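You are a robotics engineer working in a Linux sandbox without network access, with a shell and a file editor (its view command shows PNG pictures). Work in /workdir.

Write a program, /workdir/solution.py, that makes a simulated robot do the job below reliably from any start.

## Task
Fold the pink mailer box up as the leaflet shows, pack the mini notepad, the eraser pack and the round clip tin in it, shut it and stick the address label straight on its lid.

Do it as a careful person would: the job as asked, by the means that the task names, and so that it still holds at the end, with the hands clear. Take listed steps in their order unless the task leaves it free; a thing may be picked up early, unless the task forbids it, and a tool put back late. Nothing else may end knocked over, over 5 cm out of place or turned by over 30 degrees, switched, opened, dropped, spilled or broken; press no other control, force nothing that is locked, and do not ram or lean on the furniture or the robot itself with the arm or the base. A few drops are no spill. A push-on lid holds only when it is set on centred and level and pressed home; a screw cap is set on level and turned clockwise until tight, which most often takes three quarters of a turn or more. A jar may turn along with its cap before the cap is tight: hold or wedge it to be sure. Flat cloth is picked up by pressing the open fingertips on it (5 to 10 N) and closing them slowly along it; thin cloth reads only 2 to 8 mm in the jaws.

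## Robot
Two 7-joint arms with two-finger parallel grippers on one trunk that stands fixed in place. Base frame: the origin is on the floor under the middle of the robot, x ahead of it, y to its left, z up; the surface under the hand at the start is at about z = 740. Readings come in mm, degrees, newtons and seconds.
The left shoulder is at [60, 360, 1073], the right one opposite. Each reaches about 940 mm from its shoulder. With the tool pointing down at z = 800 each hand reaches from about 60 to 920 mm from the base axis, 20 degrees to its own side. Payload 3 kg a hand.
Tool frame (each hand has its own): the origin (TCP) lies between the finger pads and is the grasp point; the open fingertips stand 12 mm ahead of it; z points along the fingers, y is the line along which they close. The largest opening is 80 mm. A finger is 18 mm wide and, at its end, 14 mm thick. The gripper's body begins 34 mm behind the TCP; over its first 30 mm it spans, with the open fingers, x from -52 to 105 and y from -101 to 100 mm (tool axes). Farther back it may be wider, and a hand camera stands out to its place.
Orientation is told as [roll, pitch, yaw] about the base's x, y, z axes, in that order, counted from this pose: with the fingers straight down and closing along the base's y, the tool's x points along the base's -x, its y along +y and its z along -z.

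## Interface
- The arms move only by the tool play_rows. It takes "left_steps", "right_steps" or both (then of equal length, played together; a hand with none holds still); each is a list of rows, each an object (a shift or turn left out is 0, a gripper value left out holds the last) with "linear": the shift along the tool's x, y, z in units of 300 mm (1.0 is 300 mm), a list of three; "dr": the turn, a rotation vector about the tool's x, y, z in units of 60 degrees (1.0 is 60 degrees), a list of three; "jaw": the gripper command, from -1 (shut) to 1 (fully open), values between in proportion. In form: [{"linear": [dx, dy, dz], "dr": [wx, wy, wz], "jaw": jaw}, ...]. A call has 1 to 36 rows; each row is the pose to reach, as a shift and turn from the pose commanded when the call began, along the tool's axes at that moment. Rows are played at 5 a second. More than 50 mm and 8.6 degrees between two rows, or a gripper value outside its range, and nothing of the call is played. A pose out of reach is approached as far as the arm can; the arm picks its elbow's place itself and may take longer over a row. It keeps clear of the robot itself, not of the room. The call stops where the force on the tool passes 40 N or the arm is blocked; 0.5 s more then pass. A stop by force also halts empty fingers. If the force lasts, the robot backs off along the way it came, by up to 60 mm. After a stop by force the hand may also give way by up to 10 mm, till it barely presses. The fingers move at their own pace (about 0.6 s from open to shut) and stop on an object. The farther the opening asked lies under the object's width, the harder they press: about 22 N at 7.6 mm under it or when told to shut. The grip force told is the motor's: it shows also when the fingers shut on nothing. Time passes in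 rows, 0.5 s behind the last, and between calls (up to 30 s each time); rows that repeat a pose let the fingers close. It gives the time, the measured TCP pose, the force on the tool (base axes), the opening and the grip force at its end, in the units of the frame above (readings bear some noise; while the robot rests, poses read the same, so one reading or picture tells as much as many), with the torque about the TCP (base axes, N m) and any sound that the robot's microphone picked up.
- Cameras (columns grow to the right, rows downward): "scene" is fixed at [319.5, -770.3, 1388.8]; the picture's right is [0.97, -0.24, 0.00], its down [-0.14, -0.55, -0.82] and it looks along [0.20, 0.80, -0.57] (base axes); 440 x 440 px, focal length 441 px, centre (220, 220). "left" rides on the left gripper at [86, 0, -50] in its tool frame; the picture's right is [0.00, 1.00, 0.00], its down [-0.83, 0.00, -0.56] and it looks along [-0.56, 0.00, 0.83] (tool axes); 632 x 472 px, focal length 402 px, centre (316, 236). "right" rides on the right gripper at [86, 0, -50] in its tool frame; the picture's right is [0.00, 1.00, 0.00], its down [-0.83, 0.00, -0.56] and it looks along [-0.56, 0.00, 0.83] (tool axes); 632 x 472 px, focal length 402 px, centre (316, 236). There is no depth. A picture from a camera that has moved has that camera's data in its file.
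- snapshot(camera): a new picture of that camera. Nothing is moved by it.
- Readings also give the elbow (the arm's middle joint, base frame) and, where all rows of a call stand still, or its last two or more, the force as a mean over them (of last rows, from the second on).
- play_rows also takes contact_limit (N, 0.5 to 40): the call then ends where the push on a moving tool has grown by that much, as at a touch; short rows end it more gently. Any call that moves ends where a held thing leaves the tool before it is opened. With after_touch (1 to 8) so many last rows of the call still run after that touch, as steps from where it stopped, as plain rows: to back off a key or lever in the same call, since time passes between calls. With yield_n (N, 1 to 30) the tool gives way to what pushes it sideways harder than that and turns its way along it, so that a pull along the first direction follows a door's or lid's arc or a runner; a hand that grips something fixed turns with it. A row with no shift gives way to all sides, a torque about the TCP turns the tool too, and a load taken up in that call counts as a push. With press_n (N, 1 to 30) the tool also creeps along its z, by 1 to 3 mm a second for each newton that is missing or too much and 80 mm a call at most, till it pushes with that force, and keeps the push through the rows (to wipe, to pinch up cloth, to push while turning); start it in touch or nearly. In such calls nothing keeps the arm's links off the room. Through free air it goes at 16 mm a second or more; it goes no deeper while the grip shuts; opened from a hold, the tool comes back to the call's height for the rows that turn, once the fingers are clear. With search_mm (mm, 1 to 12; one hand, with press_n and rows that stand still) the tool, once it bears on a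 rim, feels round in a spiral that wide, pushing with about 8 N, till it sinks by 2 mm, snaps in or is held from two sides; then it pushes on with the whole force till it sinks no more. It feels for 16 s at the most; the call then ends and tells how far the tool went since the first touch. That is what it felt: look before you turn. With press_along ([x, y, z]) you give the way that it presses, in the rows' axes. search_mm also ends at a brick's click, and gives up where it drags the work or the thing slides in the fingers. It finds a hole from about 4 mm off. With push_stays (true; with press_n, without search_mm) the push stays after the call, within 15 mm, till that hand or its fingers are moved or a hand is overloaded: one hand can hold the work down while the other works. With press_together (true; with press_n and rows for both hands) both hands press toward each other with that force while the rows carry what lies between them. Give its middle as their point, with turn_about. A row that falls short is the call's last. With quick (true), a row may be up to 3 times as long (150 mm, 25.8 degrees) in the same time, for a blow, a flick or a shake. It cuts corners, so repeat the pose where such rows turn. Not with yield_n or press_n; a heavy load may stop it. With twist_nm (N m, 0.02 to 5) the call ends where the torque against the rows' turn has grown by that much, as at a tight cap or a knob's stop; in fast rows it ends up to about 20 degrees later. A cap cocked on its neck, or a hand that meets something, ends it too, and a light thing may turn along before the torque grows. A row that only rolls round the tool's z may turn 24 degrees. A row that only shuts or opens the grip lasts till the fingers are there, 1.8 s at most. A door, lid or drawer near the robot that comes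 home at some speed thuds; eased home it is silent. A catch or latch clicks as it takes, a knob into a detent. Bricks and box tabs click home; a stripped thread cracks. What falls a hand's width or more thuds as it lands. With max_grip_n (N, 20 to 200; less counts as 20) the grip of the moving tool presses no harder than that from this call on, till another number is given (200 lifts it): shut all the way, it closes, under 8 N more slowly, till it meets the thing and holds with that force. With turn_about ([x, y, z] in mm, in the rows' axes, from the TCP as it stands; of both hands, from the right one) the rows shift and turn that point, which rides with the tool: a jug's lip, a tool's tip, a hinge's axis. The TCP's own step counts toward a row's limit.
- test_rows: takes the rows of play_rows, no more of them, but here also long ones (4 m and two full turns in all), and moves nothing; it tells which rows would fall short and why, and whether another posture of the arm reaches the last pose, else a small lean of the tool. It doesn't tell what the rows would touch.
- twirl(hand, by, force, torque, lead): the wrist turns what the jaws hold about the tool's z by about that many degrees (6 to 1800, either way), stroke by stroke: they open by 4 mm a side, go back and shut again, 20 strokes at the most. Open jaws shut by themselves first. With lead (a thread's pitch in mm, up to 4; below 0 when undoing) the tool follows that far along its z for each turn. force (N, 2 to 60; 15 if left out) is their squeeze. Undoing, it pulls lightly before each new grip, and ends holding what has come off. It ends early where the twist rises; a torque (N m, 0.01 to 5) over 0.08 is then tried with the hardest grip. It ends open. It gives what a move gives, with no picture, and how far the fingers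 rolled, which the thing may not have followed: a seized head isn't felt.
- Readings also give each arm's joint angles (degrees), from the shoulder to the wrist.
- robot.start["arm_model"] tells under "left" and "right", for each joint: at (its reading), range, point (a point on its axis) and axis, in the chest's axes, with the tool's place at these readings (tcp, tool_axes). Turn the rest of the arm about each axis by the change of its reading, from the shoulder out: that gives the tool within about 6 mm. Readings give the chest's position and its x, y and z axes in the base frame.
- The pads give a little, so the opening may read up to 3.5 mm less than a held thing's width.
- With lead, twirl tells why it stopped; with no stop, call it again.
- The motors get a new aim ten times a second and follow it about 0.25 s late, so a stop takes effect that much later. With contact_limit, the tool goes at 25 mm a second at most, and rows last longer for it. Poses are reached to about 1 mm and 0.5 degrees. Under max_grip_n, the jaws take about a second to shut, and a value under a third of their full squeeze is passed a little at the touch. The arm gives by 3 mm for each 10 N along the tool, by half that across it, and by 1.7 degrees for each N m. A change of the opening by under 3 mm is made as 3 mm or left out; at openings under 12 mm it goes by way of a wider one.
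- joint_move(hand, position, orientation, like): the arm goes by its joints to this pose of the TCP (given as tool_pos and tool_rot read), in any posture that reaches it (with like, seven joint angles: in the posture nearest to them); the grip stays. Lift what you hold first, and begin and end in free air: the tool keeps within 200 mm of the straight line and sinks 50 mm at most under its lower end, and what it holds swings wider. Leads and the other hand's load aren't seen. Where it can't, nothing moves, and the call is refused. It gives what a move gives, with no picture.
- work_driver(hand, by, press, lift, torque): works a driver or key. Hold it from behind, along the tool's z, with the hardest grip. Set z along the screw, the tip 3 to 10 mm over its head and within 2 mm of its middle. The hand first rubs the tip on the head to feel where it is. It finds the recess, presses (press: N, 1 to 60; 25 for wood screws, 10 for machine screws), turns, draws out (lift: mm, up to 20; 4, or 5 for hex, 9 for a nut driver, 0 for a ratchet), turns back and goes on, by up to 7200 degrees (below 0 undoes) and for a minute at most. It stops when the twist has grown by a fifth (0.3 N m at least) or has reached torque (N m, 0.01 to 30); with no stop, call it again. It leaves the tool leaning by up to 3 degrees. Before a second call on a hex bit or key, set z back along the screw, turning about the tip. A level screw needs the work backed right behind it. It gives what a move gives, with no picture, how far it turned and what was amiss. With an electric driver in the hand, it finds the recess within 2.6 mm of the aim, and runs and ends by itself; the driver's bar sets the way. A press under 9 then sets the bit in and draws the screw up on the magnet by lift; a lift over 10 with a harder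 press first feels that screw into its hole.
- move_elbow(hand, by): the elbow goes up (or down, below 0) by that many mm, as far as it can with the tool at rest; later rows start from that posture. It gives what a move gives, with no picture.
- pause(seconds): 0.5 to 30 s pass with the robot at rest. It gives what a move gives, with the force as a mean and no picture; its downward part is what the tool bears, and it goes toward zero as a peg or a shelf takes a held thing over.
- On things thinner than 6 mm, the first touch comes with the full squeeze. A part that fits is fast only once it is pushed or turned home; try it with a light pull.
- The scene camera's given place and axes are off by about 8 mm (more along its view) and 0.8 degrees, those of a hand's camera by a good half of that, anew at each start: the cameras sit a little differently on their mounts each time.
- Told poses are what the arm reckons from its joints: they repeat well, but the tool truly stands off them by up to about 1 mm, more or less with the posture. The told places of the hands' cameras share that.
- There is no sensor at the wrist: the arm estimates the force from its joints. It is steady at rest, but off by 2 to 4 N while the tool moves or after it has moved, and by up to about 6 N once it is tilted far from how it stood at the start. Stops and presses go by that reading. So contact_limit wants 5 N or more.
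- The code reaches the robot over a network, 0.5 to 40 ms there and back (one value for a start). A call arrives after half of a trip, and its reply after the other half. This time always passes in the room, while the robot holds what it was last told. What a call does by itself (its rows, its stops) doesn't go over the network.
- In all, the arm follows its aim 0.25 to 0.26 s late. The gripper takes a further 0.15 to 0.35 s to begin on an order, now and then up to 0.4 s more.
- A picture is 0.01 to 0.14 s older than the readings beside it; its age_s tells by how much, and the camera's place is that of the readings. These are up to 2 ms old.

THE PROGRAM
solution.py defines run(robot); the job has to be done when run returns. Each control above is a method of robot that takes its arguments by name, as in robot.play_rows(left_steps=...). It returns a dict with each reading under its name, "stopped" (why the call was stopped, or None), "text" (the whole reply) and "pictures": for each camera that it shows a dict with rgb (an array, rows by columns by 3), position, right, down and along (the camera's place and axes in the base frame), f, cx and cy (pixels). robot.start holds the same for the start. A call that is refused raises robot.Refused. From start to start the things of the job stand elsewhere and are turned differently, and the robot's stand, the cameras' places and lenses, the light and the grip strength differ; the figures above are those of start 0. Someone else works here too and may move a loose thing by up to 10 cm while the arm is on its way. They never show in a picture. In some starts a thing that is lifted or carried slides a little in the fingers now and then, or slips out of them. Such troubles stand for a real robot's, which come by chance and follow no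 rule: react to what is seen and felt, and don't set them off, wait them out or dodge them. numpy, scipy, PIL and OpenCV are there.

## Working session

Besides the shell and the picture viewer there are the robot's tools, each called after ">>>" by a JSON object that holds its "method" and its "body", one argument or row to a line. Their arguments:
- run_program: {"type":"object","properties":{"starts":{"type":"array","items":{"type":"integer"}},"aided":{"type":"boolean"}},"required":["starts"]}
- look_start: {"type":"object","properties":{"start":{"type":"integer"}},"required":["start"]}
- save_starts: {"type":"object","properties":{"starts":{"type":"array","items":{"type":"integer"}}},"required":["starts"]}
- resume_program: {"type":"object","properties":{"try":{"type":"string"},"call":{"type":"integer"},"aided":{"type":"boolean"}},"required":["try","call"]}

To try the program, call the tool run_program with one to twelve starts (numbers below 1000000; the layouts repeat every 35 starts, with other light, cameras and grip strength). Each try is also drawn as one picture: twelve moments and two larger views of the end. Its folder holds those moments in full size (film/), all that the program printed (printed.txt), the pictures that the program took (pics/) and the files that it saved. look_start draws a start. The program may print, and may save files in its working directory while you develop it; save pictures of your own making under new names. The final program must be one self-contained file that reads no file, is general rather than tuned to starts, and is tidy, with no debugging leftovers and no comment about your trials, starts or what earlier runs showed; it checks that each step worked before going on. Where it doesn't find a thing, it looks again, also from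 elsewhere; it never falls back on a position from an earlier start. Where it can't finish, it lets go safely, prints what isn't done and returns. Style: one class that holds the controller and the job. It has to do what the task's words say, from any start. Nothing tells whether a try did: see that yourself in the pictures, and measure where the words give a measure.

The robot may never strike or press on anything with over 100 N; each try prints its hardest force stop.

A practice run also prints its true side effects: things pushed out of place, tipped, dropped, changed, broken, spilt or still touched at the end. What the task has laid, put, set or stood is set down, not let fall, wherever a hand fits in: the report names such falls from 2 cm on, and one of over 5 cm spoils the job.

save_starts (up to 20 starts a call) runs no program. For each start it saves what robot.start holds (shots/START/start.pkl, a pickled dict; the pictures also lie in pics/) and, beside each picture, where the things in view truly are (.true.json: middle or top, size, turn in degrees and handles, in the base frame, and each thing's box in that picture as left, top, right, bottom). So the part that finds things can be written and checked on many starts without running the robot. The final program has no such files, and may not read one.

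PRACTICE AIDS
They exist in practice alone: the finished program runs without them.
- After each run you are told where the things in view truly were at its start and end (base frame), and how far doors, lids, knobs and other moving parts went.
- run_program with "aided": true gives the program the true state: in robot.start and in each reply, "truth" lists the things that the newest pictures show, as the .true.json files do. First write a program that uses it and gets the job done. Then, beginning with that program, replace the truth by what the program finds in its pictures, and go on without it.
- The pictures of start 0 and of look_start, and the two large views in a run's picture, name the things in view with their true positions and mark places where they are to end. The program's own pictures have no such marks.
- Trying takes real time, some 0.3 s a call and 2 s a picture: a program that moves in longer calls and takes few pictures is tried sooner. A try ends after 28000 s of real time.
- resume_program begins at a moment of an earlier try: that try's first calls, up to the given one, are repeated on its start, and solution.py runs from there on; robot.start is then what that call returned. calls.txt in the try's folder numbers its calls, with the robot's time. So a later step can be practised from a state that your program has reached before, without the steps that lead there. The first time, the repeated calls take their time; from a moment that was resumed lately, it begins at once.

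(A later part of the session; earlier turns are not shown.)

>>> {"method": "run_program", "body": {
  "starts": [2114,2116,2117,2119,2121,2122,2123,2124,2125,2126,2127,2128]
}}

```text
start 2114: the program ran to its end; ended at 1417 s after 646 calls; force stops 1, the hardest at 40 N; side effects: none; picture: runs/105_start2114/film.png
truly, at the start (base frame, mm): pink mailer box middle [633.0, -20.0, 741.0], turned 40.0 degrees; mini notepad middle [596.0, 362.0, 748.0], turned 118.0 degrees; pink mailer box inside top [630.0, -17.0, 743.0], turned 40.0 degrees; eraser pack middle [772.0, 322.0, 748.0], turned 79.0 degrees; round clip tin middle [719.0, 390.0, 748.0], turned 179.0 degrees; address label middle [505.0, -291.0, 815.0], turned -93.0 degrees; pink mailer box left front ear middle [602.0, -162.0, 741.0], turned to -0.0 degrees (shut 90.0, open 0.0); pink mailer box left outer wall middle [535.0, -102.0, 741.0], turned to -0.0 degrees (shut 90.0, open 0.0); pink mailer box right lid wing middle [600.0, 188.0, 741.0], turned to 0.0 degrees (shut 90.0, open 0.0); pink mailer box tuck flap middle [462.0, 184.0, 741.0], turned to -0.0 degrees (shut 90.0, open 0.0); pink mailer box front wall middle [691.0, -89.0, 741.0], turned to 0.0 degrees (shut 90.0, open 0.0); label feeder middle [548.0, -293.0, 777.0], turned -93.0 degrees; pink mailer box left wall top middle [506.0, -126.0, 741.0], turned to 0.0 degrees (shut 90.0, open 0.0); pink mailer box left inner wall middle [477.0, -150.0, 741.0], turned to 0.0 degrees (shut 90.0, open 0.0); pink mailer box lid middle [517.0, 119.0, 741.0], turned to -0.0 degrees (shut 90.0, open 0.0); pink mailer box left back ear middle [487.0, -25.0, 741.0], turned to 0.0 degrees (shut 90.0, open 0.0)
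truly, at the end (base frame, mm): address label middle [534.0, -1.0, 810.0], turned -91.0 degrees; pink mailer box left wall top middle [540.0, 109.0, 810.0], turned to 91.7 degrees (shut 90.0, open 0.0); pink mailer box right wall top middle [532.0, -71.0, 811.0], turned to 87.1 degrees (shut 90.0, open 0.0); pink mailer box left lid wing middle [541.0, 97.0, 783.0], turned to 98.3 degrees (shut 90.0, open 0.0); pink mailer box left outer wall middle [540.0, 112.0, 776.0], turned to 89.6 degrees (shut 90.0, open 0.0); pink mailer box right outer wall middle [532.0, -74.0, 776.0], turned to 89.6 degrees (shut 90.0, open 0.0); pink mailer box right lid wing middle [535.0, -57.0, 783.0], turned to 103.0 degrees (shut 90.0, open 0.0); pink mailer box right inner wall middle [532.0, -67.0, 777.0], turned to 92.3 degrees (shut 90.0, open 0.0); pink mailer box left inner wall middle [539.0, 105.0, 776.0], turned to 87.7 degrees (shut 90.0, open 0.0); label feeder middle [548.0, -293.0, 777.0], turned -93.0 degrees; pink mailer box lid middle [536.0, 19.0, 808.0], turned to 91.5 degrees (shut 90.0, open 0.0); pink mailer box front wall middle [479.0, 21.0, 776.0], turned to 89.4 degrees (shut 90.0, open 0.0); pink mailer box tuck flap middle [482.0, 21.0, 775.0], turned to 88.1 degrees (shut 90.0, open 0.0); pink mailer box back wall middle [592.0, 17.0, 776.0], turned to 90.9 degrees (shut 90.0, open 0.0); purple drawer frame middle [495.0, -490.0, 763.0], turned -90.0 degrees; yellow drawer frame middle [620.0, -490.0, 763.0], turned -90.0 degrees
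truly, parts that move: pink mailer box left front ear turns from 90 (shut) to 0 (open) degrees: -0 at the start, -45.7 to 150.8 on the way, 89.5 at the end; pink mailer box left outer wall turns from 90 (shut) to 0 (open) degrees: -0 at the start, -0.5 to 90.4 on the way, 89.6 at the end; pink mailer box right lid wing turns from 90 (shut) to 0 (open) degrees: 0 at the start, 0 to 172 on the way, 103 at the end; pink mailer box tuck flap turns from 90 (shut) to 0 (open) degrees: -0 at the start, -0 to 114.1 on the way, 88.1 at the end; pink mailer box front wall turns from 90 (shut) to 0 (open) degrees: 0 at the start, 0 to 153.1 on the way, 89.4 at the end; pink mailer box left wall top turns from 90 (shut) to 0 (open) degrees: 0 at the start, -0.6 to 94.2 on the way, 91.7 at the end; pink mailer box left inner wall turns from 90 (shut) to 0 (open) degrees: 0 at the start, -0.2 to 140.6 on the way, 87.7 at the end; pink mailer box lid turns from 90 (shut) to 0 (open) degrees: -0 at the start, -1.1 to 91.5 on the way, 91.5 at the end

start 2116: the program ran to its end; ended at 1105 s after 507 calls; force stops 0; side effects: none; picture: runs/105_start2116/film.png
truly, at the start (base frame, mm): pink mailer box middle [574.0, -11.0, 741.0], turned -97.0 degrees; mini notepad middle [478.0, 208.0, 748.0], turned -14.0 degrees; pink mailer box inside top [578.0, -12.0, 743.0], turned -97.0 degrees; eraser pack middle [725.0, 197.0, 748.0], turned 153.0 degrees; round clip tin middle [582.0, 271.0, 748.0], turned 87.0 degrees; address label middle [490.0, -463.0, 815.0], turned -122.0 degrees; pink mailer box right inner wall middle [550.0, -213.0, 741.0], turned to 0.0 degrees (shut 90.0, open 0.0); pink mailer box right back ear middle [650.0, -136.0,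 741.0], turned to 0.0 degrees (shut 90.0, open 0.0); pink mailer box right wall top middle [555.0, -176.0, 741.0], turned to 0.0 degrees (shut 90.0, open 0.0); pink mailer box right outer wall middle [559.0, -139.0, 741.0], turned to -0.0 degrees (shut 90.0, open 0.0); pink mailer box left inner wall middle [597.0, 190.0, 741.0], turned to 0.0 degrees (shut 90.0, open 0.0); pink mailer box right lid wing middle [740.0, -139.0, 741.0], turned to 0.0 degrees (shut 90.0, open 0.0); pink mailer box left wall top middle [593.0, 153.0, 741.0], turned to 0.0 degrees (shut 90.0, open 0.0); pink mailer box left outer wall middle [589.0, 116.0, 741.0], turned to -0.0 degrees (shut 90.0, open 0.0); pink mailer box right front ear middle [471.0, -115.0, 741.0], turned to -0.0 degrees (shut 90.0, open 0.0); label feeder middle [526.0, -486.0, 777.0], turned -122.0 degrees
truly, at the end (base frame, mm): address label middle [547.0, -129.0, 810.0], turned -89.0 degrees; pink mailer box right wall top middle [546.0, -200.0, 811.0], turned to 87.7 degrees (shut 90.0, open 0.0); pink mailer box right lid wing middle [548.0, -186.0, 783.0], turned to 103.1 degrees (shut 90.0, open 0.0); pink mailer box right outer wall middle [546.0, -204.0, 776.0], turned to 89.6 degrees (shut 90.0, open 0.0); pink mailer box right inner wall middle [546.0, -197.0, 777.0], turned to 91.7 degrees (shut 90.0, open 0.0); pink mailer box lid middle [549.0, -110.0, 808.0], turned to 91.5 degrees (shut 90.0, open 0.0); pink mailer box left wall top middle [551.0, -20.0, 811.0], turned to 86.3 degrees (shut 90.0, open 0.0); pink mailer box front wall middle [491.0, -109.0, 776.0], turned to 89.4 degrees (shut 90.0, open 0.0); pink mailer box tuck flap middle [494.0, -109.0, 775.0], turned to 88.1 degrees (shut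 90.0, open 0.0); pink mailer box left outer wall middle [551.0, -17.0, 776.0], turned to 89.6 degrees (shut 90.0, open 0.0); pink mailer box left lid wing middle [552.0, -32.0, 783.0], turned to 98.0 degrees (shut 90.0, open 0.0); pink mailer box left inner wall middle [551.0, -24.0, 777.0], turned to 93.1 degrees (shut 90.0, open 0.0); pink mailer box back wall middle [604.0, -112.0, 776.0], turned to 90.9 degrees (shut 90.0, open 0.0); label feeder middle [526.0, -486.0, 777.0], turned -122.0 degrees
truly, parts that move: pink mailer box right inner wall turns from 90 (shut) to 0 (open) degrees: 0 at the start, 0 to 140.6 on the way, 91.7 at the end; pink mailer box right back ear turns from 90 (shut) to 0 (open) degrees: 0 at the start, -44.5 to 155.9 on the way, 89.5 at the end; pink mailer box right wall top turns from 90 (shut) to 0 (open) degrees: 0 at the start, -0.2 to 89.4 on the way, 87.7 at the end; pink mailer box right outer wall turns from 90 (shut) to 0 (open) degrees: -0 at the start, -0.1 to 90.4 on the way, 89.6 at the end; pink mailer box left inner wall turns from 90 (shut) to 0 (open) degrees: 0 at the start, -0.2 to 140.8 on the way, 93.1 at the end; pink mailer box right lid wing turns from 90 (shut) to 0 (open) degrees: 0 at the start, 0 to 172 on the way, 103.1 at the end; pink mailer box left wall top turns from 90 (shut) to 0 (open) degrees: 0 at the start, -0.6 to 89.3 on the way, 86.3 at the end; pink mailer box left outer wall turns from 90 (shut) to 0 (open) degrees: -0 at the start, -0.1 to 90.4 on the way, 89.6 at the end

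start 2117: the program ran to its end; ended at 1284 s after 600 calls; force stops 0; side effects: none; picture: runs/105_start2117/film.png
truly, at the start (base frame, mm): pink mailer box middle [435.0, -124.0, 741.0], turned -78.0 degrees; mini notepad middle [356.0, 172.0, 748.0], turned -175.0 degrees; pink mailer box inside top [439.0, -123.0, 743.0], turned -78.0 degrees; eraser pack middle [742.0, 104.0, 748.0], turned -81.0 degrees; round clip tin middle [556.0, 148.0, 748.0], turned 129.0 degrees; address label middle [571.0, -378.0, 815.0], turned -113.0 degrees; pink mailer box right back ear middle [546.0, -219.0, 741.0], turned to 0.0 degrees (shut 90.0, open 0.0); pink mailer box right outer wall middle [461.0, -249.0, 741.0], turned to -0.0 degrees (shut 90.0, open 0.0); pink mailer box right wall top middle [469.0, -286.0, 741.0], turned to 0.0 degrees (shut 90.0, open 0.0); pink mailer box back wall middle [524.0, -106.0, 741.0], turned to -0.0 degrees (shut 90.0, open 0.0); pink mailer box right lid wing middle [634.0, -193.0, 741.0], turned to 0.0 degrees (shut 90.0, open 0.0); pink mailer box right inner wall middle [476.0, -323.0, 741.0], turned to 0.0 degrees (shut 90.0, open 0.0); label feeder middle [611.0, -395.0, 777.0], turned -113.0 degrees; pink mailer box left lid wing middle [590.0, 18.0, 741.0], turned to 0.0 degrees (shut 90.0, open 0.0); pink mailer box lid middle [612.0, -87.0, 741.0], turned to -0.0 degrees (shut 90.0, open 0.0); pink mailer box right front ear middle [371.0, -255.0, 741.0], turned to -0.0 degrees (shut 90.0, open 0.0)
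truly, at the end (base frame, mm): address label middle [517.0, -84.0, 810.0], turned -89.0 degrees; pink mailer box right wall top middle [515.0, -156.0, 811.0], turned to 87.7 degrees (shut 90.0, open 0.0); pink mailer box left wall top middle [514.0, 25.0, 811.0], turned to 85.4 degrees (shut 90.0, open 0.0); pink mailer box right lid wing middle [517.0, -142.0, 783.0], turned to 103.1 degrees (shut 90.0, open 0.0); pink mailer box right outer wall middle [515.0, -159.0, 776.0], turned to 89.6 degrees (shut 90.0, open 0.0); pink mailer box right inner wall middle [515.0, -152.0, 777.0], turned to 91.7 degrees (shut 90.0, open 0.0); pink mailer box left lid wing middle [516.0, 13.0, 783.0], turned to 98.0 degrees (shut 90.0, open 0.0); pink mailer box left outer wall middle [514.0, 28.0, 776.0], turned to 89.6 degrees (shut 90.0, open 0.0); pink mailer box left inner wall middle [514.0, 21.0, 777.0], turned to 94.0 degrees (shut 90.0, open 0.0); pink mailer box lid middle [515.0, -65.0, 808.0], turned to 91.5 degrees (shut 90.0, open 0.0); pink mailer box front wall middle [458.0, -66.0, 776.0], turned to 89.4 degrees (shut 90.0, open 0.0); pink mailer box tuck flap middle [461.0, -66.0, 775.0], turned to 88.1 degrees (shut 90.0, open 0.0); label feeder middle [611.0, -395.0, 777.0], turned -113.0 degrees; pink mailer box back wall middle [571.0, -65.0, 776.0], turned to 90.9 degrees (shut 90.0, open 0.0); leaflet middle [883.0, -183.0, 873.0], turned -92.0 degrees
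truly, parts that move: pink mailer box right back ear turns from 90 (shut) to 0 (open) degrees: 0 at the start, -44.3 to 152.5 on the way, 89.5 at the end; pink mailer box right outer wall turns from 90 (shut) to 0 (open) degrees: -0 at the start, -0.1 to 90.5 on the way, 89.6 at the end; pink mailer box right wall top turns from 90 (shut) to 0 (open) degrees: 0 at the start, -0.1 to 89.6 on the way, 87.7 at the end; pink mailer box back wall turns from 90 (shut) to 0 (open) degrees: -0 at the start, -0.1 to 153.4 on the way, 90.9 at the end; pink mailer box right lid wing turns from 90 (shut) to 0 (open) degrees: 0 at the start, 0 to 172 on the way, 103.1 at the end; pink mailer box right inner wall turns from 90 (shut) to 0 (open) degrees: 0 at the start, 0 to 140.9 on the way, 91.7 at the end; pink mailer box left lid wing turns from 90 (shut) to 0 (open) degrees: 0 at the start, -1 to 172 on the way, 98 at the end; pink mailer box lid turns from 90 (shut) to 0 (open) degrees: -0 at the start, -2 to 91.5 on the way, 91.5 at the end

start 2119: the program ran to its end; ended at 1130 s after 513 calls; force stops 0; side effects: none; picture: runs/105_start2119/film.png
truly, at the start (base frame, mm): pink mailer box middle [578.0, -87.0, 741.0], turned -104.0 degrees; mini notepad middle [594.0, 217.0, 748.0], turned -71.0 degrees; pink mailer box inside top [582.0, -88.0, 743.0], turned -104.0 degrees; eraser pack middle [778.0, 231.0, 748.0], turned -25.0 degrees; round clip tin middle [753.0, 96.0, 748.0], turned -21.0 degrees; address label middle [723.0, -440.0, 815.0], turned -65.0 degrees; pink mailer box right outer wall middle [546.0, -211.0, 741.0], turned to -0.0 degrees (shut 90.0, open 0.0); pink mailer box right front ear middle [463.0, -176.0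, 741.0], turned to -0.0 degrees (shut 90.0, open 0.0); pink mailer box right wall top middle [537.0, -248.0, 741.0], turned to 0.0 degrees (shut 90.0, open 0.0); pink mailer box right inner wall middle [528.0, -284.0, 741.0], turned to 0.0 degrees (shut 90.0, open 0.0); pink mailer box front wall middle [490.0, -64.0, 741.0], turned to 0.0 degrees (shut 90.0, open 0.0); pink mailer box right back ear middle [636.0, -221.0, 741.0], turned to 0.0 degrees (shut 90.0, open 0.0); pink mailer box back wall middle [667.0, -110.0, 741.0], turned to -0.0 degrees (shut 90.0, open 0.0); pink mailer box right lid wing middle [726.0, -236.0, 741.0], turned to 0.0 degrees (shut 90.0, open 0.0); pink mailer box left inner wall middle [629.0, 110.0, 741.0], turned to 0.0 degrees (shut 90.0, open 0.0); pink mailer box left front ear middle [520.0, 47.0, 741.0], turned to -0.0 degrees (shut 90.0, open 0.0)
truly, at the end (base frame, mm): address label middle [546.0, -105.0, 810.0], turned -89.0 degrees; pink mailer box right wall top middle [539.0, -175.0, 810.0], turned to 92.9 degrees (shut 90.0, open 0.0); pink mailer box left wall top middle [538.0, 5.0, 811.0], turned to 85.5 degrees (shut 90.0, open 0.0); pink mailer box right lid wing middle [540.0, -161.0, 783.0], turned to 103.1 degrees (shut 90.0, open 0.0); pink mailer box right outer wall middle [539.0, -179.0, 776.0], turned to 89.6 degrees (shut 90.0, open 0.0); pink mailer box right inner wall middle [539.0, -171.0, 776.0], turned to 86.5 degrees (shut 90.0, open 0.0); pink mailer box lid middle [539.0, -85.0, 808.0], turned to 91.5 degrees (shut 90.0, open 0.0); pink mailer box left outer wall middle [538.0, 8.0, 776.0], turned to 89.6 degrees (shut 90.0, open 0.0); pink mailer box left lid wing middle [539.0, -7.0, 783.0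], turned to 97.8 degrees (shut 90.0, open 0.0); pink mailer box left inner wall middle [538.0, 1.0, 777.0], turned to 93.9 degrees (shut 90.0, open 0.0); pink mailer box front wall middle [481.0, -85.0, 776.0], turned to 89.4 degrees (shut 90.0, open 0.0); pink mailer box tuck flap middle [484.0, -85.0, 775.0], turned to 88.1 degrees (shut 90.0, open 0.0); pink mailer box back wall middle [594.0, -85.0, 776.0], turned to 90.9 degrees (shut 90.0, open 0.0); label feeder middle [762.0, -422.0, 777.0], turned -65.0 degrees
truly, parts that move: pink mailer box right outer wall turns from 90 (shut) to 0 (open) degrees: -0 at the start, -0 to 90.5 on the way, 89.6 at the end; pink mailer box right front ear turns from 90 (shut) to 0 (open) degrees: -0 at the start, -41.2 to 159.3 on the way, 89.5 at the end; pink mailer box right wall top turns from 90 (shut) to 0 (open) degrees: 0 at the start, 0 to 94.1 on the way, 92.9 at the end; pink mailer box right inner wall turns from 90 (shut) to 0 (open) degrees: 0 at the start, 0 to 139.4 on the way, 86.5 at the end; pink mailer box front wall turns from 90 (shut) to 0 (open) degrees: 0 at the start, 0 to 152.6 on the way, 89.4 at the end; pink mailer box right back ear turns from 90 (shut) to 0 (open) degrees: 0 at the start, -43.4 to 153.1 on the way, 89.5 at the end; pink mailer box back wall turns from 90 (shut) to 0 (open) degrees: -0 at the start, -0 to 153.3 on the way, 90.9 at the end; pink mailer box right lid wing turns from 90 (shut) to 0 (open) degrees: 0 at the start, 0 to 172 on the way, 103.1 at the end

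start 2121: the program ran to its end; ended at 1085 s after 484 calls; force stops 0; side effects: none; picture: runs/105_start2121/film.png
truly, at the start (base frame, mm): pink mailer box middle [501.0, -19.0, 741.0], turned -100.0 degrees; mini notepad middle [522.0, 286.0, 748.0], turned -48.0 degrees; pink mailer box inside top [505.0, -20.0, 743.0], turned -100.0 degrees; eraser pack middle [691.0, 195.0, 748.0], turned 33.0 degrees; round clip tin middle [640.0, 282.0, 748.0], turned 158.0 degrees; label feeder middle [528.0, -376.0, 777.0], turned -103.0 degrees; pink mailer box right lid wing middle [659.0, -157.0, 741.0], turned to 0.0 degrees (shut 90.0, open 0.0); pink mailer box right back ear middle [568.0, -148.0, 741.0], turned to 0.0 degrees (shut 90.0, open 0.0); pink mailer box right inner wall middle [464.0, -219.0, 741.0], turned to 0.0 degrees (shut 90.0, open 0.0); pink mailer box left inner wall middle [537.0, 181.0, 741.0], turned to 0.0 degrees (shut 90.0, open 0.0); pink mailer box right wall top middle [471.0, -182.0, 741.0], turned to 0.0 degrees (shut 90.0, open 0.0); pink mailer box right outer wall middle [478.0, -145.0, 741.0], turned to -0.0 degrees (shut 90.0, open 0.0); pink mailer box left wall top middle [531.0, 144.0, 741.0], turned to 0.0 degrees (shut 90.0, open 0.0); pink mailer box lid middle [678.0, -51.0, 741.0], turned to -0.0 degrees (shut 90.0, open 0.0); pink mailer box left outer wall middle [524.0, 107.0, 741.0], turned to -0.0 degrees (shut 90.0, open 0.0); pink mailer box left front ear middle [433.0, 111.0, 741.0], turned to -0.0 degrees (shut 90.0, open 0.0)
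truly, at the end (base frame, mm): address label middle [502.0, -28.0, 810.0], turned -79.0 degrees; pink mailer box right wall top middle [510.0, -96.0, 811.0], turned to 87.4 degrees (shut 90.0, open 0.0); pink mailer box left wall top middle [479.0, 81.0, 811.0], turned to 85.3 degrees (shut 90.0, open 0.0); pink mailer box left lid wing middle [482.0, 70.0, 783.0], turned to 97.2 degrees (shut 90.0, open 0.0); pink mailer box right outer wall middle [510.0, -100.0, 776.0], turned to 89.6 degrees (shut 90.0, open 0.0); pink mailer box left outer wall middle [478.0, 85.0, 776.0], turned to 89.6 degrees (shut 90.0, open 0.0); pink mailer box right lid wing middle [509.0, -82.0, 783.0], turned to 103.0 degrees (shut 90.0, open 0.0); pink mailer box left inner wall middle [479.0, 78.0, 777.0], turned to 94.1 degrees (shut 90.0, open 0.0); pink mailer box right inner wall middle [509.0, -93.0, 777.0], turned to 92.0 degrees (shut 90.0, open 0.0); pink mailer box lid middle [495.0, -7.0, 808.0], turned to 91.5 degrees (shut 90.0, open 0.0); label feeder middle [528.0, -376.0, 777.0], turned -103.0 degrees; pink mailer box front wall middle [438.0, -17.0, 776.0], turned to 89.4 degrees (shut 90.0, open 0.0); pink mailer box tuck flap middle [441.0, -17.0, 775.0], turned to 88.1 degrees (shut 90.0, open 0.0); pink mailer box back wall middle [549.0, 2.0, 776.0], turned to 90.9 degrees (shut 90.0, open 0.0)
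truly, parts that move: pink mailer box right lid wing turns from 90 (shut) to 0 (open) degrees: 0 at the start, 0 to 172 on the way, 103 at the end; pink mailer box right back ear turns from 90 (shut) to 0 (open) degrees: 0 at the start, -43.2 to 153.2 on the way, 89.5 at the end; pink mailer box right inner wall turns from 90 (shut) to 0 (open) degrees: 0 at the start, 0 to 141 on the way, 92 at the end; pink mailer box left inner wall turns from 90 (shut) to 0 (open) degrees: 0 at the start, -0.2 to 140.4 on the way, 94.1 at the end; pink mailer box right wall top turns from 90 (shut) to 0 (open) degrees: 0 at the start, -0.2 to 89.2 on the way, 87.4 at the end; pink mailer box right outer wall turns from 90 (shut) to 0 (open) degrees: -0 at the start, -0.1 to 90.5 on the way, 89.6 at the end; pink mailer box left wall top turns from 90 (shut) to 0 (open) degrees: 0 at the start, -0.5 to 88.5 on the way, 85.3 at the end; pink mailer box lid turns from 90 (shut) to 0 (open) degrees: -0 at the start, -2.6 to 91.5 on the way, 91.5 at the end

start 2122: the program ran to its end; ended at 511 s after 258 calls; force stops 0; side effects: none; picture: runs/105_start2122/film.png
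truly, at the start (base frame, mm): pink mailer box middle [576.0, 83.0, 741.0], turned -90.0 degrees; mini notepad middle [476.0, 384.0, 748.0], turned 124.0 degrees; pink mailer box inside top [580.0, 83.0, 743.0], turned -90.0 degrees; eraser pack middle [598.0, 383.0, 748.0], turned 130.0 degrees; round clip tin middle [684.0, 275.0, 748.0], turned -15.0 degrees; address label middle [457.0, -329.0, 815.0], turned -93.0 degrees; pink mailer box right inner wall middle [576.0, -120.0, 741.0], turned to 0.0 degrees (shut 90.0, open 0.0); pink mailer box right wall top middle [576.0, -83.0, 741.0], turned to 0.0 degrees (shut 90.0, open 0.0); pink mailer box right outer wall middle [576.0, -45.0, 741.0], turned to -0.0 degrees (shut 90.0, open 0.0); pink mailer box left inner wall middle [576.0, 286.0, 741.0], turned to 0.0 degrees (shut 90.0, open 0.0); pink mailer box right back ear middle [665.0, -32.0, 741.0], turned to 0.0 degrees (shut 90.0, open 0.0); pink mailer box left wall top middle [576.0, 249.0, 741.0], turned to 0.0 degrees (shut 90.0, open 0.0); pink mailer box right front ear middle [486.0, -32.0, 741.0], turned to -0.0 degrees (shut 90.0, open 0.0); pink mailer box left front ear middle [486.0, 198.0, 741.0], turned to -0.0 degrees (shut 90.0, open 0.0); pink mailer box left outer wall middle [576.0, 211.0, 741.0], turned to -0.0 degrees (shut 90.0, open 0.0); label feeder middle [500.0, -331.0, 777.0], turned -93.0 degrees
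truly, at the end (base frame, mm): pink mailer box middle [568.0, 142.0, 741.0], turned -92.0 degrees; mini notepad middle [476.0, 384.0, 748.0], turned 124.0 degrees; pink mailer box inside top [572.0, 142.0, 743.0], turned -92.0 degrees; eraser pack middle [712.0, 402.0, 748.0], turned 128.0 degrees; round clip tin middle [727.0, 283.0, 748.0], turned -4.0 degrees; address label middle [457.0, -329.0, 815.0], turned -93.0 degrees; pink mailer box tuck flap middle [678.0, 138.0, 944.0], turned to 1.1 degrees (shut 90.0, open 0.0); pink mailer box right lid wing middle [653.0, 31.0, 861.0], turned to 0.1 degrees (shut 90.0, open 0.0); pink mailer box lid middle [657.0, 139.0, 861.0], turned to 2.4 degrees (shut 90.0, open 0.0); pink mailer box left lid wing middle [662.0, 246.0, 861.0], turned to 0.0 degrees (shut 90.0, open 0.0); pink mailer box right back ear middle [606.0, 50.0, 780.0], turned to 87.7 degrees (shut 90.0, open 0.0); pink mailer box back wall middle [634.0, 140.0, 775.0], turned to 73.4 degrees (shut 90.0, open 0.0); pink mailer box right front ear middle [522.0, 54.0, 780.0], turned to 90.3 degrees (shut 90.0, open 0.0); pink mailer box right outer wall middle [563.0, 15.0, 742.0], turned to 0.0 degrees (shut 90.0, open 0.0); pink mailer box left back ear middle [646.0, 253.0, 771.0], turned to -18.8 degrees (shut 90.0, open 0.0); pink mailer box left inner wall middle [576.0, 345.0, 742.0], turned to 0.4 degrees (shut 90.0, open 0.0)
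truly, parts that move: pink mailer box right inner wall turns from 90 (shut) to 0 (open) degrees: 0 at the start, 0 to 0 on the way, -0 at the end; pink mailer box right wall top turns from 90 (shut) to 0 (open) degrees: 0 at the start, 0 to 0.1 on the way, 0 at the end; pink mailer box right outer wall turns from 90 (shut) to 0 (open) degrees: -0 at the start, -0 to 0.1 on the way, 0 at the end; pink mailer box left inner wall turns from 90 (shut) to 0 (open) degrees: 0 at the start, -0.2 to 0.6 on the way, 0.4 at the end; pink mailer box right back ear turns from 90 (shut) to 0 (open) degrees: 0 at the start, -42.8 to 153.1 on the way, 87.7 at the end; pink mailer box left wall top turns from 90 (shut) to 0 (open) degrees: 0 at the start, -0.6 to 0.5 on the way, 0.5 at the end; pink mailer box right front ear turns from 90 (shut) to 0 (open) degrees: -0 at the start, -42.1 to 158.3 on the way, 90.3 at the end; pink mailer box left front ear turns from 90 (shut) to 0 (open) degrees: -0 at the start, -44.9 to -0 on the way, -19 at the end
fold the right wall: a pose is out of reach
look at the box: a pose is out of reach
look at the box: a pose is out of reach
look at the box: a pose is out of reach
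Giving up, as the hands do not come clear. Not done: fold the right wall, fold the left front ear, fold the left back ear, fold the left wall, pack the notepad, pack the eraser pack, pack the tin, fold the lid's flaps, shut the lid, stick the label on.

start 2123: the program ran to its end; ended at 1100 s after 497 calls; force stops 0; side effects: none; picture: runs/105_start2123/film.png
truly, at the start (base frame, mm): pink mailer box middle [529.0, 17.0, 741.0], turned -96.0 degrees; mini notepad middle [818.0, 337.0, 748.0], turned 138.0 degrees; pink mailer box inside top [533.0, 17.0, 743.0], turned -96.0 degrees; eraser pack middle [674.0, 204.0, 748.0], turned -122.0 degrees; round clip tin middle [523.0, 308.0, 748.0], turned -121.0 degrees; address label middle [496.0, -333.0, 815.0], turned -59.0 degrees; label feeder middle [533.0, -311.0, 777.0], turned -59.0 degrees; pink mailer box right back ear middle [606.0, -107.0, 741.0], turned to 0.0 degrees (shut 90.0, open 0.0); pink mailer box right lid wing middle [697.0, -109.0, 741.0], turned to 0.0 degrees (shut 90.0, open 0.0); pink mailer box right inner wall middle [508.0, -185.0, 741.0], turned to 0.0 degrees (shut 90.0, open 0.0); pink mailer box right wall top middle [512.0, -148.0, 741.0], turned to 0.0 degrees (shut 90.0, open 0.0); pink mailer box right outer wall middle [516.0, -110.0, 741.0], turned to -0.0 degrees (shut 90.0, open 0.0); pink mailer box back wall middle [620.0, 8.0, 741.0], turned to -0.0 degrees (shut 90.0, open 0.0); pink mailer box left inner wall middle [550.0, 219.0, 741.0], turned to 0.0 degrees (shut 90.0, open 0.0); pink mailer box lid middle [708.0, -2.0, 741.0], turned to -0.0 degrees (shut 90.0, open 0.0); pink mailer box left wall top middle [546.0, 182.0, 741.0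], turned to 0.0 degrees (shut 90.0, open 0.0)
truly, at the end (base frame, mm): address label middle [491.0, -6.0, 810.0], turned -85.0 degrees; pink mailer box left wall top middle [482.0, 101.0, 810.0], turned to 92.1 degrees (shut 90.0, open 0.0); pink mailer box right wall top middle [498.0, -79.0, 811.0], turned to 87.6 degrees (shut 90.0, open 0.0); pink mailer box left lid wing middle [485.0, 89.0, 783.0], turned to 98.9 degrees (shut 90.0, open 0.0); pink mailer box left outer wall middle [482.0, 104.0, 776.0], turned to 89.6 degrees (shut 90.0, open 0.0); pink mailer box right outer wall middle [499.0, -82.0, 776.0], turned to 89.6 degrees (shut 90.0, open 0.0); pink mailer box right lid wing middle [499.0, -65.0, 783.0], turned to 103.0 degrees (shut 90.0, open 0.0); pink mailer box left inner wall middle [483.0, 97.0, 776.0], turned to 87.3 degrees (shut 90.0, open 0.0); pink mailer box right inner wall middle [498.0, -75.0, 777.0], turned to 91.8 degrees (shut 90.0, open 0.0); label feeder middle [532.0, -311.0, 777.0], turned -59.0 degrees; pink mailer box lid middle [491.0, 11.0, 808.0], turned to 91.5 degrees (shut 90.0, open 0.0); pink mailer box front wall middle [434.0, 6.0, 776.0], turned to 89.4 degrees (shut 90.0, open 0.0); pink mailer box tuck flap middle [437.0, 6.0, 775.0], turned to 88.1 degrees (shut 90.0, open 0.0); pink mailer box back wall middle [546.0, 16.0, 776.0], turned to 90.9 degrees (shut 90.0, open 0.0); purple drawer frame middle [495.0, -490.0, 763.0], turned -90.0 degrees; yellow drawer frame middle [620.0, -490.0, 763.0], turned -90.0 degrees
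truly, parts that move: pink mailer box right back ear turns from 90 (shut) to 0 (open) degrees: 0 at the start, -43.9 to 152.8 on the way, 89.5 at the end; pink mailer box right lid wing turns from 90 (shut) to 0 (open) degrees: 0 at the start, 0 to 172 on the way, 103 at the end; pink mailer box right inner wall turns from 90 (shut) to 0 (open) degrees: 0 at the start, 0 to 140.1 on the way, 91.8 at the end; pink mailer box right wall top turns from 90 (shut) to 0 (open) degrees: 0 at the start, 0 to 89.4 on the way, 87.6 at the end; pink mailer box right outer wall turns from 90 (shut) to 0 (open) degrees: -0 at the start, -0 to 90.4 on the way, 89.6 at the end; pink mailer box back wall turns from 90 (shut) to 0 (open) degrees: -0 at the start, -0 to 153.3 on the way, 90.9 at the end; pink mailer box left inner wall turns from 90 (shut) to 0 (open) degrees: 0 at the start, -0.3 to 140.8 on the way, 87.3 at the end; pink mailer box lid turns from 90 (shut) to 0 (open) degrees: -0 at the start, -0.5 to 91.5 on the way, 91.5 at the end

start 2124: the program ran to its end; ended at 1266 s after 579 calls; force stops 0; side effects: none; picture: runs/105_start2124/film.png
truly, at the start (base frame, mm): pink mailer box middle [543.0, -48.0, 741.0], turned 40.0 degrees; mini notepad middle [353.0, 287.0, 748.0], turned -81.0 degrees; pink mailer box inside top [540.0, -45.0, 743.0], turned 40.0 degrees; eraser pack middle [637.0, 267.0, 748.0], turned -80.0 degrees; round clip tin middle [475.0, 289.0, 748.0], turned -154.0 degrees; address label middle [389.0, -393.0, 815.0], turned -50.0 degrees; pink mailer box front wall middle [602.0, -117.0, 741.0], turned to 0.0 degrees (shut 90.0, open 0.0); pink mailer box left front ear middle [513.0, -191.0, 741.0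], turned to -0.0 degrees (shut 90.0, open 0.0); pink mailer box left outer wall middle [445.0, -131.0, 741.0], turned to -0.0 degrees (shut 90.0, open 0.0); pink mailer box right lid wing middle [508.0, 159.0, 741.0], turned to 0.0 degrees (shut 90.0, open 0.0); pink mailer box right front ear middle [689.0, -42.0, 741.0], turned to -0.0 degrees (shut 90.0, open 0.0); pink mailer box left wall top middle [417.0, -156.0, 741.0], turned to 0.0 degrees (shut 90.0, open 0.0); pink mailer box right outer wall middle [640.0, 35.0, 741.0], turned to -0.0 degrees (shut 90.0, open 0.0); pink mailer box back wall middle [484.0, 21.0, 741.0], turned to -0.0 degrees (shut 90.0, open 0.0); pink mailer box left inner wall middle [388.0, -180.0, 741.0], turned to 0.0 degrees (shut 90.0, open 0.0); pink mailer box left back ear middle [397.0, -55.0, 741.0], turned to 0.0 degrees (shut 90.0, open 0.0)
truly, at the end (base frame, mm): address label middle [506.0, -20.0, 810.0], turned -95.0 degrees; pink mailer box left wall top middle [517.0, 88.0, 811.0], turned to 88.0 degrees (shut 90.0, open 0.0); pink mailer box right wall top middle [498.0, -92.0, 810.0], turned to 93.6 degrees (shut 90.0, open 0.0); pink mailer box left lid wing middle [517.0, 75.0, 783.0], turned to 99.0 degrees (shut 90.0, open 0.0); pink mailer box left outer wall middle [517.0, 91.0, 776.0], turned to 89.6 degrees (shut 90.0, open 0.0); pink mailer box right outer wall middle [498.0, -95.0, 776.0], turned to 89.6 degrees (shut 90.0, open 0.0); pink mailer box right lid wing middle [501.0, -78.0, 783.0], turned to 103.1 degrees (shut 90.0, open 0.0); pink mailer box left inner wall middle [516.0, 84.0, 777.0], turned to 91.4 degrees (shut 90.0, open 0.0); pink mailer box right inner wall middle [499.0, -88.0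, 776.0], turned to 85.8 degrees (shut 90.0, open 0.0); pink mailer box lid middle [508.0, -2.0, 808.0], turned to 91.5 degrees (shut 90.0, open 0.0); label feeder middle [422.0, -365.0, 777.0], turned -50.0 degrees; pink mailer box front wall middle [451.0, 4.0, 776.0], turned to 89.4 degrees (shut 90.0, open 0.0); pink mailer box tuck flap middle [454.0, 3.0, 775.0], turned to 88.1 degrees (shut 90.0, open 0.0); pink mailer box back wall middle [563.0, -8.0, 776.0], turned to 90.9 degrees (shut 90.0, open 0.0); leaflet middle [878.0, 82.0, 873.0], turned -92.0 degrees; purple drawer frame middle [395.0, -540.0, 763.0], turned -90.0 degrees
truly, parts that move: pink mailer box front wall turns from 90 (shut) to 0 (open) degrees: 0 at the start, 0 to 153.2 on the way, 89.4 at the end; pink mailer box left front ear turns from 90 (shut) to 0 (open) degrees: -0 at the start, -46.1 to 149.4 on the way, 89.5 at the end; pink mailer box left outer wall turns from 90 (shut) to 0 (open) degrees: -0 at the start, -0.1 to 90.5 on the way, 89.6 at the end; pink mailer box right lid wing turns from 90 (shut) to 0 (open) degrees: 0 at the start, 0 to 172 on the way, 103.1 at the end; pink mailer box right front ear turns from 90 (shut) to 0 (open) degrees: -0 at the start, -43.3 to 168.4 on the way, 89.5 at the end; pink mailer box left wall top turns from 90 (shut) to 0 (open) degrees: 0 at the start, -0.6 to 90.4 on the way, 88 at the end; pink mailer box right outer wall turns from 90 (shut) to 0 (open) degrees: -0 at the start, -0 to 90.5 on the way, 89.6 at the end; pink mailer box back wall turns from 90 (shut) to 0 (open) degrees: -0 at the start, -0 to 153.5 on the way, 90.9 at the end

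start 2125: the program ran to its end; ended at 1176 s after 545 calls; force stops 1, the hardest at 40 N; side effects: none; picture: runs/105_start2125/film.png
truly, at the start (base frame, mm): pink mailer box middle [585.0, -23.0, 741.0], turned -62.0 degrees; mini notepad middle [358.0, 103.0, 748.0], turned -159.0 degrees; pink mailer box inside top [588.0, -21.0, 743.0], turned -62.0 degrees; eraser pack middle [609.0, 233.0, 748.0], turned -92.0 degrees; round clip tin middle [496.0, 294.0, 748.0], turned 164.0 degrees; address label middle [868.0, -317.0, 815.0], turned -74.0 degrees; pink mailer box left inner wall middle [489.0, 156.0, 741.0], turned to 0.0 degrees (shut 90.0, open 0.0); pink mailer box left wall top middle [506.0, 124.0, 741.0], turned to 0.0 degrees (shut 90.0, open 0.0); pink mailer box left back ear middle [609.0, 121.0, 741.0], turned to 0.0 degrees (shut 90.0, open 0.0); pink mailer box left outer wall middle [524.0, 90.0, 741.0], turned to -0.0 degrees (shut 90.0, open 0.0); pink mailer box right front ear middle [560.0, -166.0, 741.0], turned to -0.0 degrees (shut 90.0, open 0.0); pink mailer box right inner wall middle [681.0, -201.0, 741.0], turned to 0.0 degrees (shut 90.0, open 0.0); pink mailer box right wall top middle [663.0, -169.0, 741.0], turned to 0.0 degrees (shut 90.0, open 0.0); pink mailer box left lid wing middle [693.0, 157.0, 741.0], turned to 0.0 degrees (shut 90.0, open 0.0); pink mailer box right outer wall middle [645.0, -135.0, 741.0], turned to -0.0 degrees (shut 90.0, open 0.0); pink mailer box left front ear middle [451.0, 37.0, 741.0], turned to -0.0 degrees (shut 90.0, open 0.0)
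truly, at the end (base frame, mm): address label middle [561.0, -93.0, 810.0], turned -81.0 degrees; pink mailer box right wall top middle [571.0, -163.0, 811.0], turned to 88.8 degrees (shut 90.0, open 0.0); pink mailer box left wall top middle [546.0, 16.0, 811.0], turned to 85.7 degrees (shut 90.0, open 0.0); pink mailer box right lid wing middle [571.0, -148.0, 783.0], turned to 103.1 degrees (shut 90.0, open 0.0); pink mailer box right outer wall middle [572.0, -166.0, 776.0], turned to 89.6 degrees (shut 90.0, open 0.0); pink mailer box right inner wall middle [571.0, -159.0, 777.0], turned to 90.6 degrees (shut 90.0, open 0.0); pink mailer box left outer wall middle [546.0, 19.0, 776.0], turned to 89.6 degrees (shut 90.0, open 0.0); pink mailer box left lid wing middle [550.0, 5.0, 783.0], turned to 97.2 degrees (shut 90.0, open 0.0); pink mailer box left inner wall middle [547.0, 12.0, 777.0], turned to 93.7 degrees (shut 90.0, open 0.0); pink mailer box lid middle [559.0, -73.0, 808.0], turned to 91.5 degrees (shut 90.0, open 0.0); pink mailer box front wall middle [502.0, -81.0, 776.0], turned to 89.4 degrees (shut 90.0, open 0.0); pink mailer box tuck flap middle [505.0, -81.0, 775.0], turned to 88.1 degrees (shut 90.0, open 0.0); pink mailer box back wall middle [614.0, -65.0, 776.0], turned to 90.9 degrees (shut 90.0, open 0.0); label feeder middle [910.0, -306.0, 777.0], turned -74.0 degrees
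truly, parts that move: pink mailer box left inner wall turns from 90 (shut) to 0 (open) degrees: 0 at the start, -0.2 to 140.9 on the way, 93.7 at the end; pink mailer box left wall top turns from 90 (shut) to 0 (open) degrees: 0 at the start, -0.5 to 89.2 on the way, 85.7 at the end; pink mailer box left back ear turns from 90 (shut) to 0 (open) degrees: 0 at the start, -46.8 to 152.6 on the way, 89.5 at the end; pink mailer box left outer wall turns from 90 (shut) to 0 (open) degrees: -0 at the start, -0.1 to 90.5 on the way, 89.6 at the end; pink mailer box right front ear turns from 90 (shut) to 0 (open) degrees: -0 at the start, -40.6 to 152.8 on the way, 89.5 at the end; pink mailer box right inner wall turns from 90 (shut) to 0 (open) degrees: 0 at the start, 0 to 140.5 on the way, 90.6 at the end; pink mailer box right wall top turns from 90 (shut) to 0 (open) degrees: 0 at the start, 0 to 90.5 on the way, 88.8 at the end; pink mailer box left lid wing turns from 90 (shut) to 0 (open) degrees: 0 at the start, -0.5 to 172 on the way, 97.2 at the end

start 2126: the program ran to its end; ended at 1087 s after 494 calls; force stops 0; side effects: none; picture: runs/105_start2126/film.png
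truly, at the start (base frame, mm): pink mailer box middle [542.0, -19.0, 741.0], turned -93.0 degrees; mini notepad middle [457.0, 250.0, 748.0], turned -68.0 degrees; pink mailer box inside top [546.0, -20.0, 743.0], turned -93.0 degrees; eraser pack middle [552.0, 320.0, 748.0], turned 55.0 degrees; round clip tin middle [728.0, 329.0, 748.0], turned 83.0 degrees; address label middle [541.0, -384.0, 815.0], turned -104.0 degrees; pink mailer box right back ear middle [625.0, -140.0, 741.0], turned to 0.0 degrees (shut 90.0, open 0.0); pink mailer box right lid wing middle [716.0, -138.0, 741.0], turned to 0.0 degrees (shut 90.0, open 0.0); pink mailer box back wall middle [633.0, -25.0, 741.0], turned to -0.0 degrees (shut 90.0, open 0.0); pink mailer box lid middle [722.0, -30.0, 741.0], turned to -0.0 degrees (shut 90.0, open 0.0); pink mailer box right outer wall middle [535.0, -147.0, 741.0], turned to -0.0 degrees (shut 90.0, open 0.0); pink mailer box right wall top middle [532.0, -185.0, 741.0], turned to 0.0 degrees (shut 90.0, open 0.0); pink mailer box right inner wall middle [530.0, -222.0, 741.0], turned to 0.0 degrees (shut 90.0, open 0.0); pink mailer box tuck flap middle [808.0, -35.0, 741.0], turned to -0.0 degrees (shut 90.0, open 0.0); pink mailer box left lid wing middle [729.0, 77.0, 741.0], turned to 0.0 degrees (shut 90.0, open 0.0); pink mailer box left back ear middle [638.0, 90.0, 741.0], turned to 0.0 degrees (shut 90.0, open 0.0)
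truly, at the end (base frame, mm): address label middle [576.0, -98.0, 810.0], turned -91.0 degrees; pink mailer box right wall top middle [573.0, -170.0, 811.0], turned to 87.3 degrees (shut 90.0, open 0.0); pink mailer box left wall top middle [576.0, 10.0, 811.0], turned to 86.9 degrees (shut 90.0, open 0.0); pink mailer box right lid wing middle [575.0, -157.0, 783.0], turned to 102.8 degrees (shut 90.0, open 0.0); pink mailer box right outer wall middle [573.0, -174.0, 776.0], turned to 89.6 degrees (shut 90.0, open 0.0); pink mailer box right inner wall middle [573.0, -167.0, 777.0], turned to 92.1 degrees (shut 90.0, open 0.0); pink mailer box left outer wall middle [576.0, 13.0, 776.0], turned to 89.6 degrees (shut 90.0, open 0.0); pink mailer box lid middle [575.0, -80.0, 808.0], turned to 91.5 degrees (shut 90.0, open 0.0); pink mailer box left lid wing middle [578.0, -2.0, 783.0], turned to 97.6 degrees (shut 90.0, open 0.0); pink mailer box left inner wall middle [576.0, 6.0, 777.0], turned to 92.5 degrees (shut 90.0, open 0.0); label feeder middle [583.0, -395.0, 777.0], turned -104.0 degrees; pink mailer box front wall middle [518.0, -79.0, 776.0], turned to 89.4 degrees (shut 90.0, open 0.0); pink mailer box tuck flap middle [521.0, -79.0, 775.0], turned to 88.1 degrees (shut 90.0, open 0.0); pink mailer box back wall middle [631.0, -81.0, 776.0], turned to 90.9 degrees (shut 90.0, open 0.0); purple drawer frame middle [495.0, -540.0, 763.0], turned -90.0 degrees; yellow drawer frame middle [620.0, -540.0, 763.0], turned -90.0 degrees
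truly, parts that move: pink mailer box right back ear turns from 90 (shut) to 0 (open) degrees: 0 at the start, -42.9 to 151.2 on the way, 89.5 at the end; pink mailer box right lid wing turns from 90 (shut) to 0 (open) degrees: 0 at the start, 0 to 172 on the way, 102.8 at the end; pink mailer box back wall turns from 90 (shut) to 0 (open) degrees: -0 at the start, -0 to 153.2 on the way, 90.9 at the end; pink mailer box lid turns from 90 (shut) to 0 (open) degrees: -0 at the start, -3.3 to 91.5 on the way, 91.5 at the end; pink mailer box right outer wall turns from 90 (shut) to 0 (open) degrees: -0 at the start, -0.1 to 90.4 on the way, 89.6 at the end; pink mailer box right wall top turns from 90 (shut) to 0 (open) degrees: 0 at the start, 0 to 89.2 on the way, 87.3 at the end; pink mailer box right inner wall turns from 90 (shut) to 0 (open) degrees: 0 at the start, 0 to 137.8 on the way, 92.1 at the end; pink mailer box tuck flap turns from 90 (shut) to 0 (open) degrees: -0 at the start, -0 to 114.6 on the way, 88.1 at the end

start 2127: the program ran to its end; ended at 1127 s after 518 calls; force stops 1, the hardest at 40 N; side effects: none; picture: runs/105_start2127/film.png
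truly, at the start (base frame, mm): pink mailer box middle [551.0, -53.0, 741.0], turned -91.0 degrees; mini notepad middle [511.0, 276.0, 748.0], turned -166.0 degrees; pink mailer box inside top [555.0, -53.0, 743.0], turned -91.0 degrees; eraser pack middle [652.0, 264.0, 748.0], turned -6.0 degrees; round clip tin middle [430.0, 264.0, 748.0], turned 22.0 degrees; address label middle [471.0, -381.0, 815.0], turned -109.0 degrees; pink mailer box left inner wall middle [553.0, 150.0, 741.0], turned to 0.0 degrees (shut 90.0, open 0.0); pink mailer box right front ear middle [460.0, -167.0, 741.0], turned to -0.0 degrees (shut 90.0, open 0.0); pink mailer box right outer wall middle [550.0, -181.0, 741.0], turned to -0.0 degrees (shut 90.0, open 0.0); pink mailer box front wall middle [460.0, -52.0, 741.0], turned to 0.0 degrees (shut 90.0, open 0.0); pink mailer box right wall top middle [549.0, -219.0, 741.0], turned to 0.0 degrees (shut 90.0, open 0.0); pink mailer box left wall top middle [552.0, 113.0, 741.0], turned to 0.0 degrees (shut 90.0, open 0.0); pink mailer box right back ear middle [639.0, -169.0, 741.0], turned to 0.0 degrees (shut 90.0, open 0.0); pink mailer box right inner wall middle [549.0, -256.0, 741.0], turned to 0.0 degrees (shut 90.0, open 0.0); pink mailer box back wall middle [642.0, -54.0, 741.0], turned to -0.0 degrees (shut 90.0, open 0.0); pink mailer box left outer wall middle [552.0, 75.0, 741.0], turned to -0.0 degrees (shut 90.0, open 0.0)
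truly, at the end (base frame, mm): address label middle [565.0, -29.0, 810.0], turned -83.0 degrees; pink mailer box left wall top middle [551.0, 80.0, 810.0], turned to 91.8 degrees (shut 90.0, open 0.0); pink mailer box right wall top middle [571.0, -99.0, 811.0], turned to 87.2 degrees (shut 90.0, open 0.0); pink mailer box left lid wing middle [554.0, 69.0, 783.0], turned to 97.8 degrees (shut 90.0, open 0.0); pink mailer box left outer wall middle [550.0, 83.0, 776.0], turned to 89.6 degrees (shut 90.0, open 0.0); pink mailer box right outer wall middle [571.0, -103.0, 776.0], turned to 89.6 degrees (shut 90.0, open 0.0); pink mailer box right lid wing middle [571.0, -85.0, 783.0], turned to 103.1 degrees (shut 90.0, open 0.0); pink mailer box left inner wall middle [551.0, 76.0, 776.0], turned to 87.6 degrees (shut 90.0, open 0.0); pink mailer box right inner wall middle [571.0, -96.0, 777.0], turned to 92.2 degrees (shut 90.0, open 0.0); pink mailer box lid middle [561.0, -10.0, 808.0], turned to 91.5 degrees (shut 90.0, open 0.0); pink mailer box front wall middle [504.0, -16.0, 776.0], turned to 89.4 degrees (shut 90.0, open 0.0); pink mailer box tuck flap middle [507.0, -16.0, 775.0], turned to 88.1 degrees (shut 90.0, open 0.0); pink mailer box back wall middle [616.0, -3.0, 776.0], turned to 90.9 degrees (shut 90.0, open 0.0); label feeder middle [511.0, -395.0, 777.0], turned -109.0 degrees
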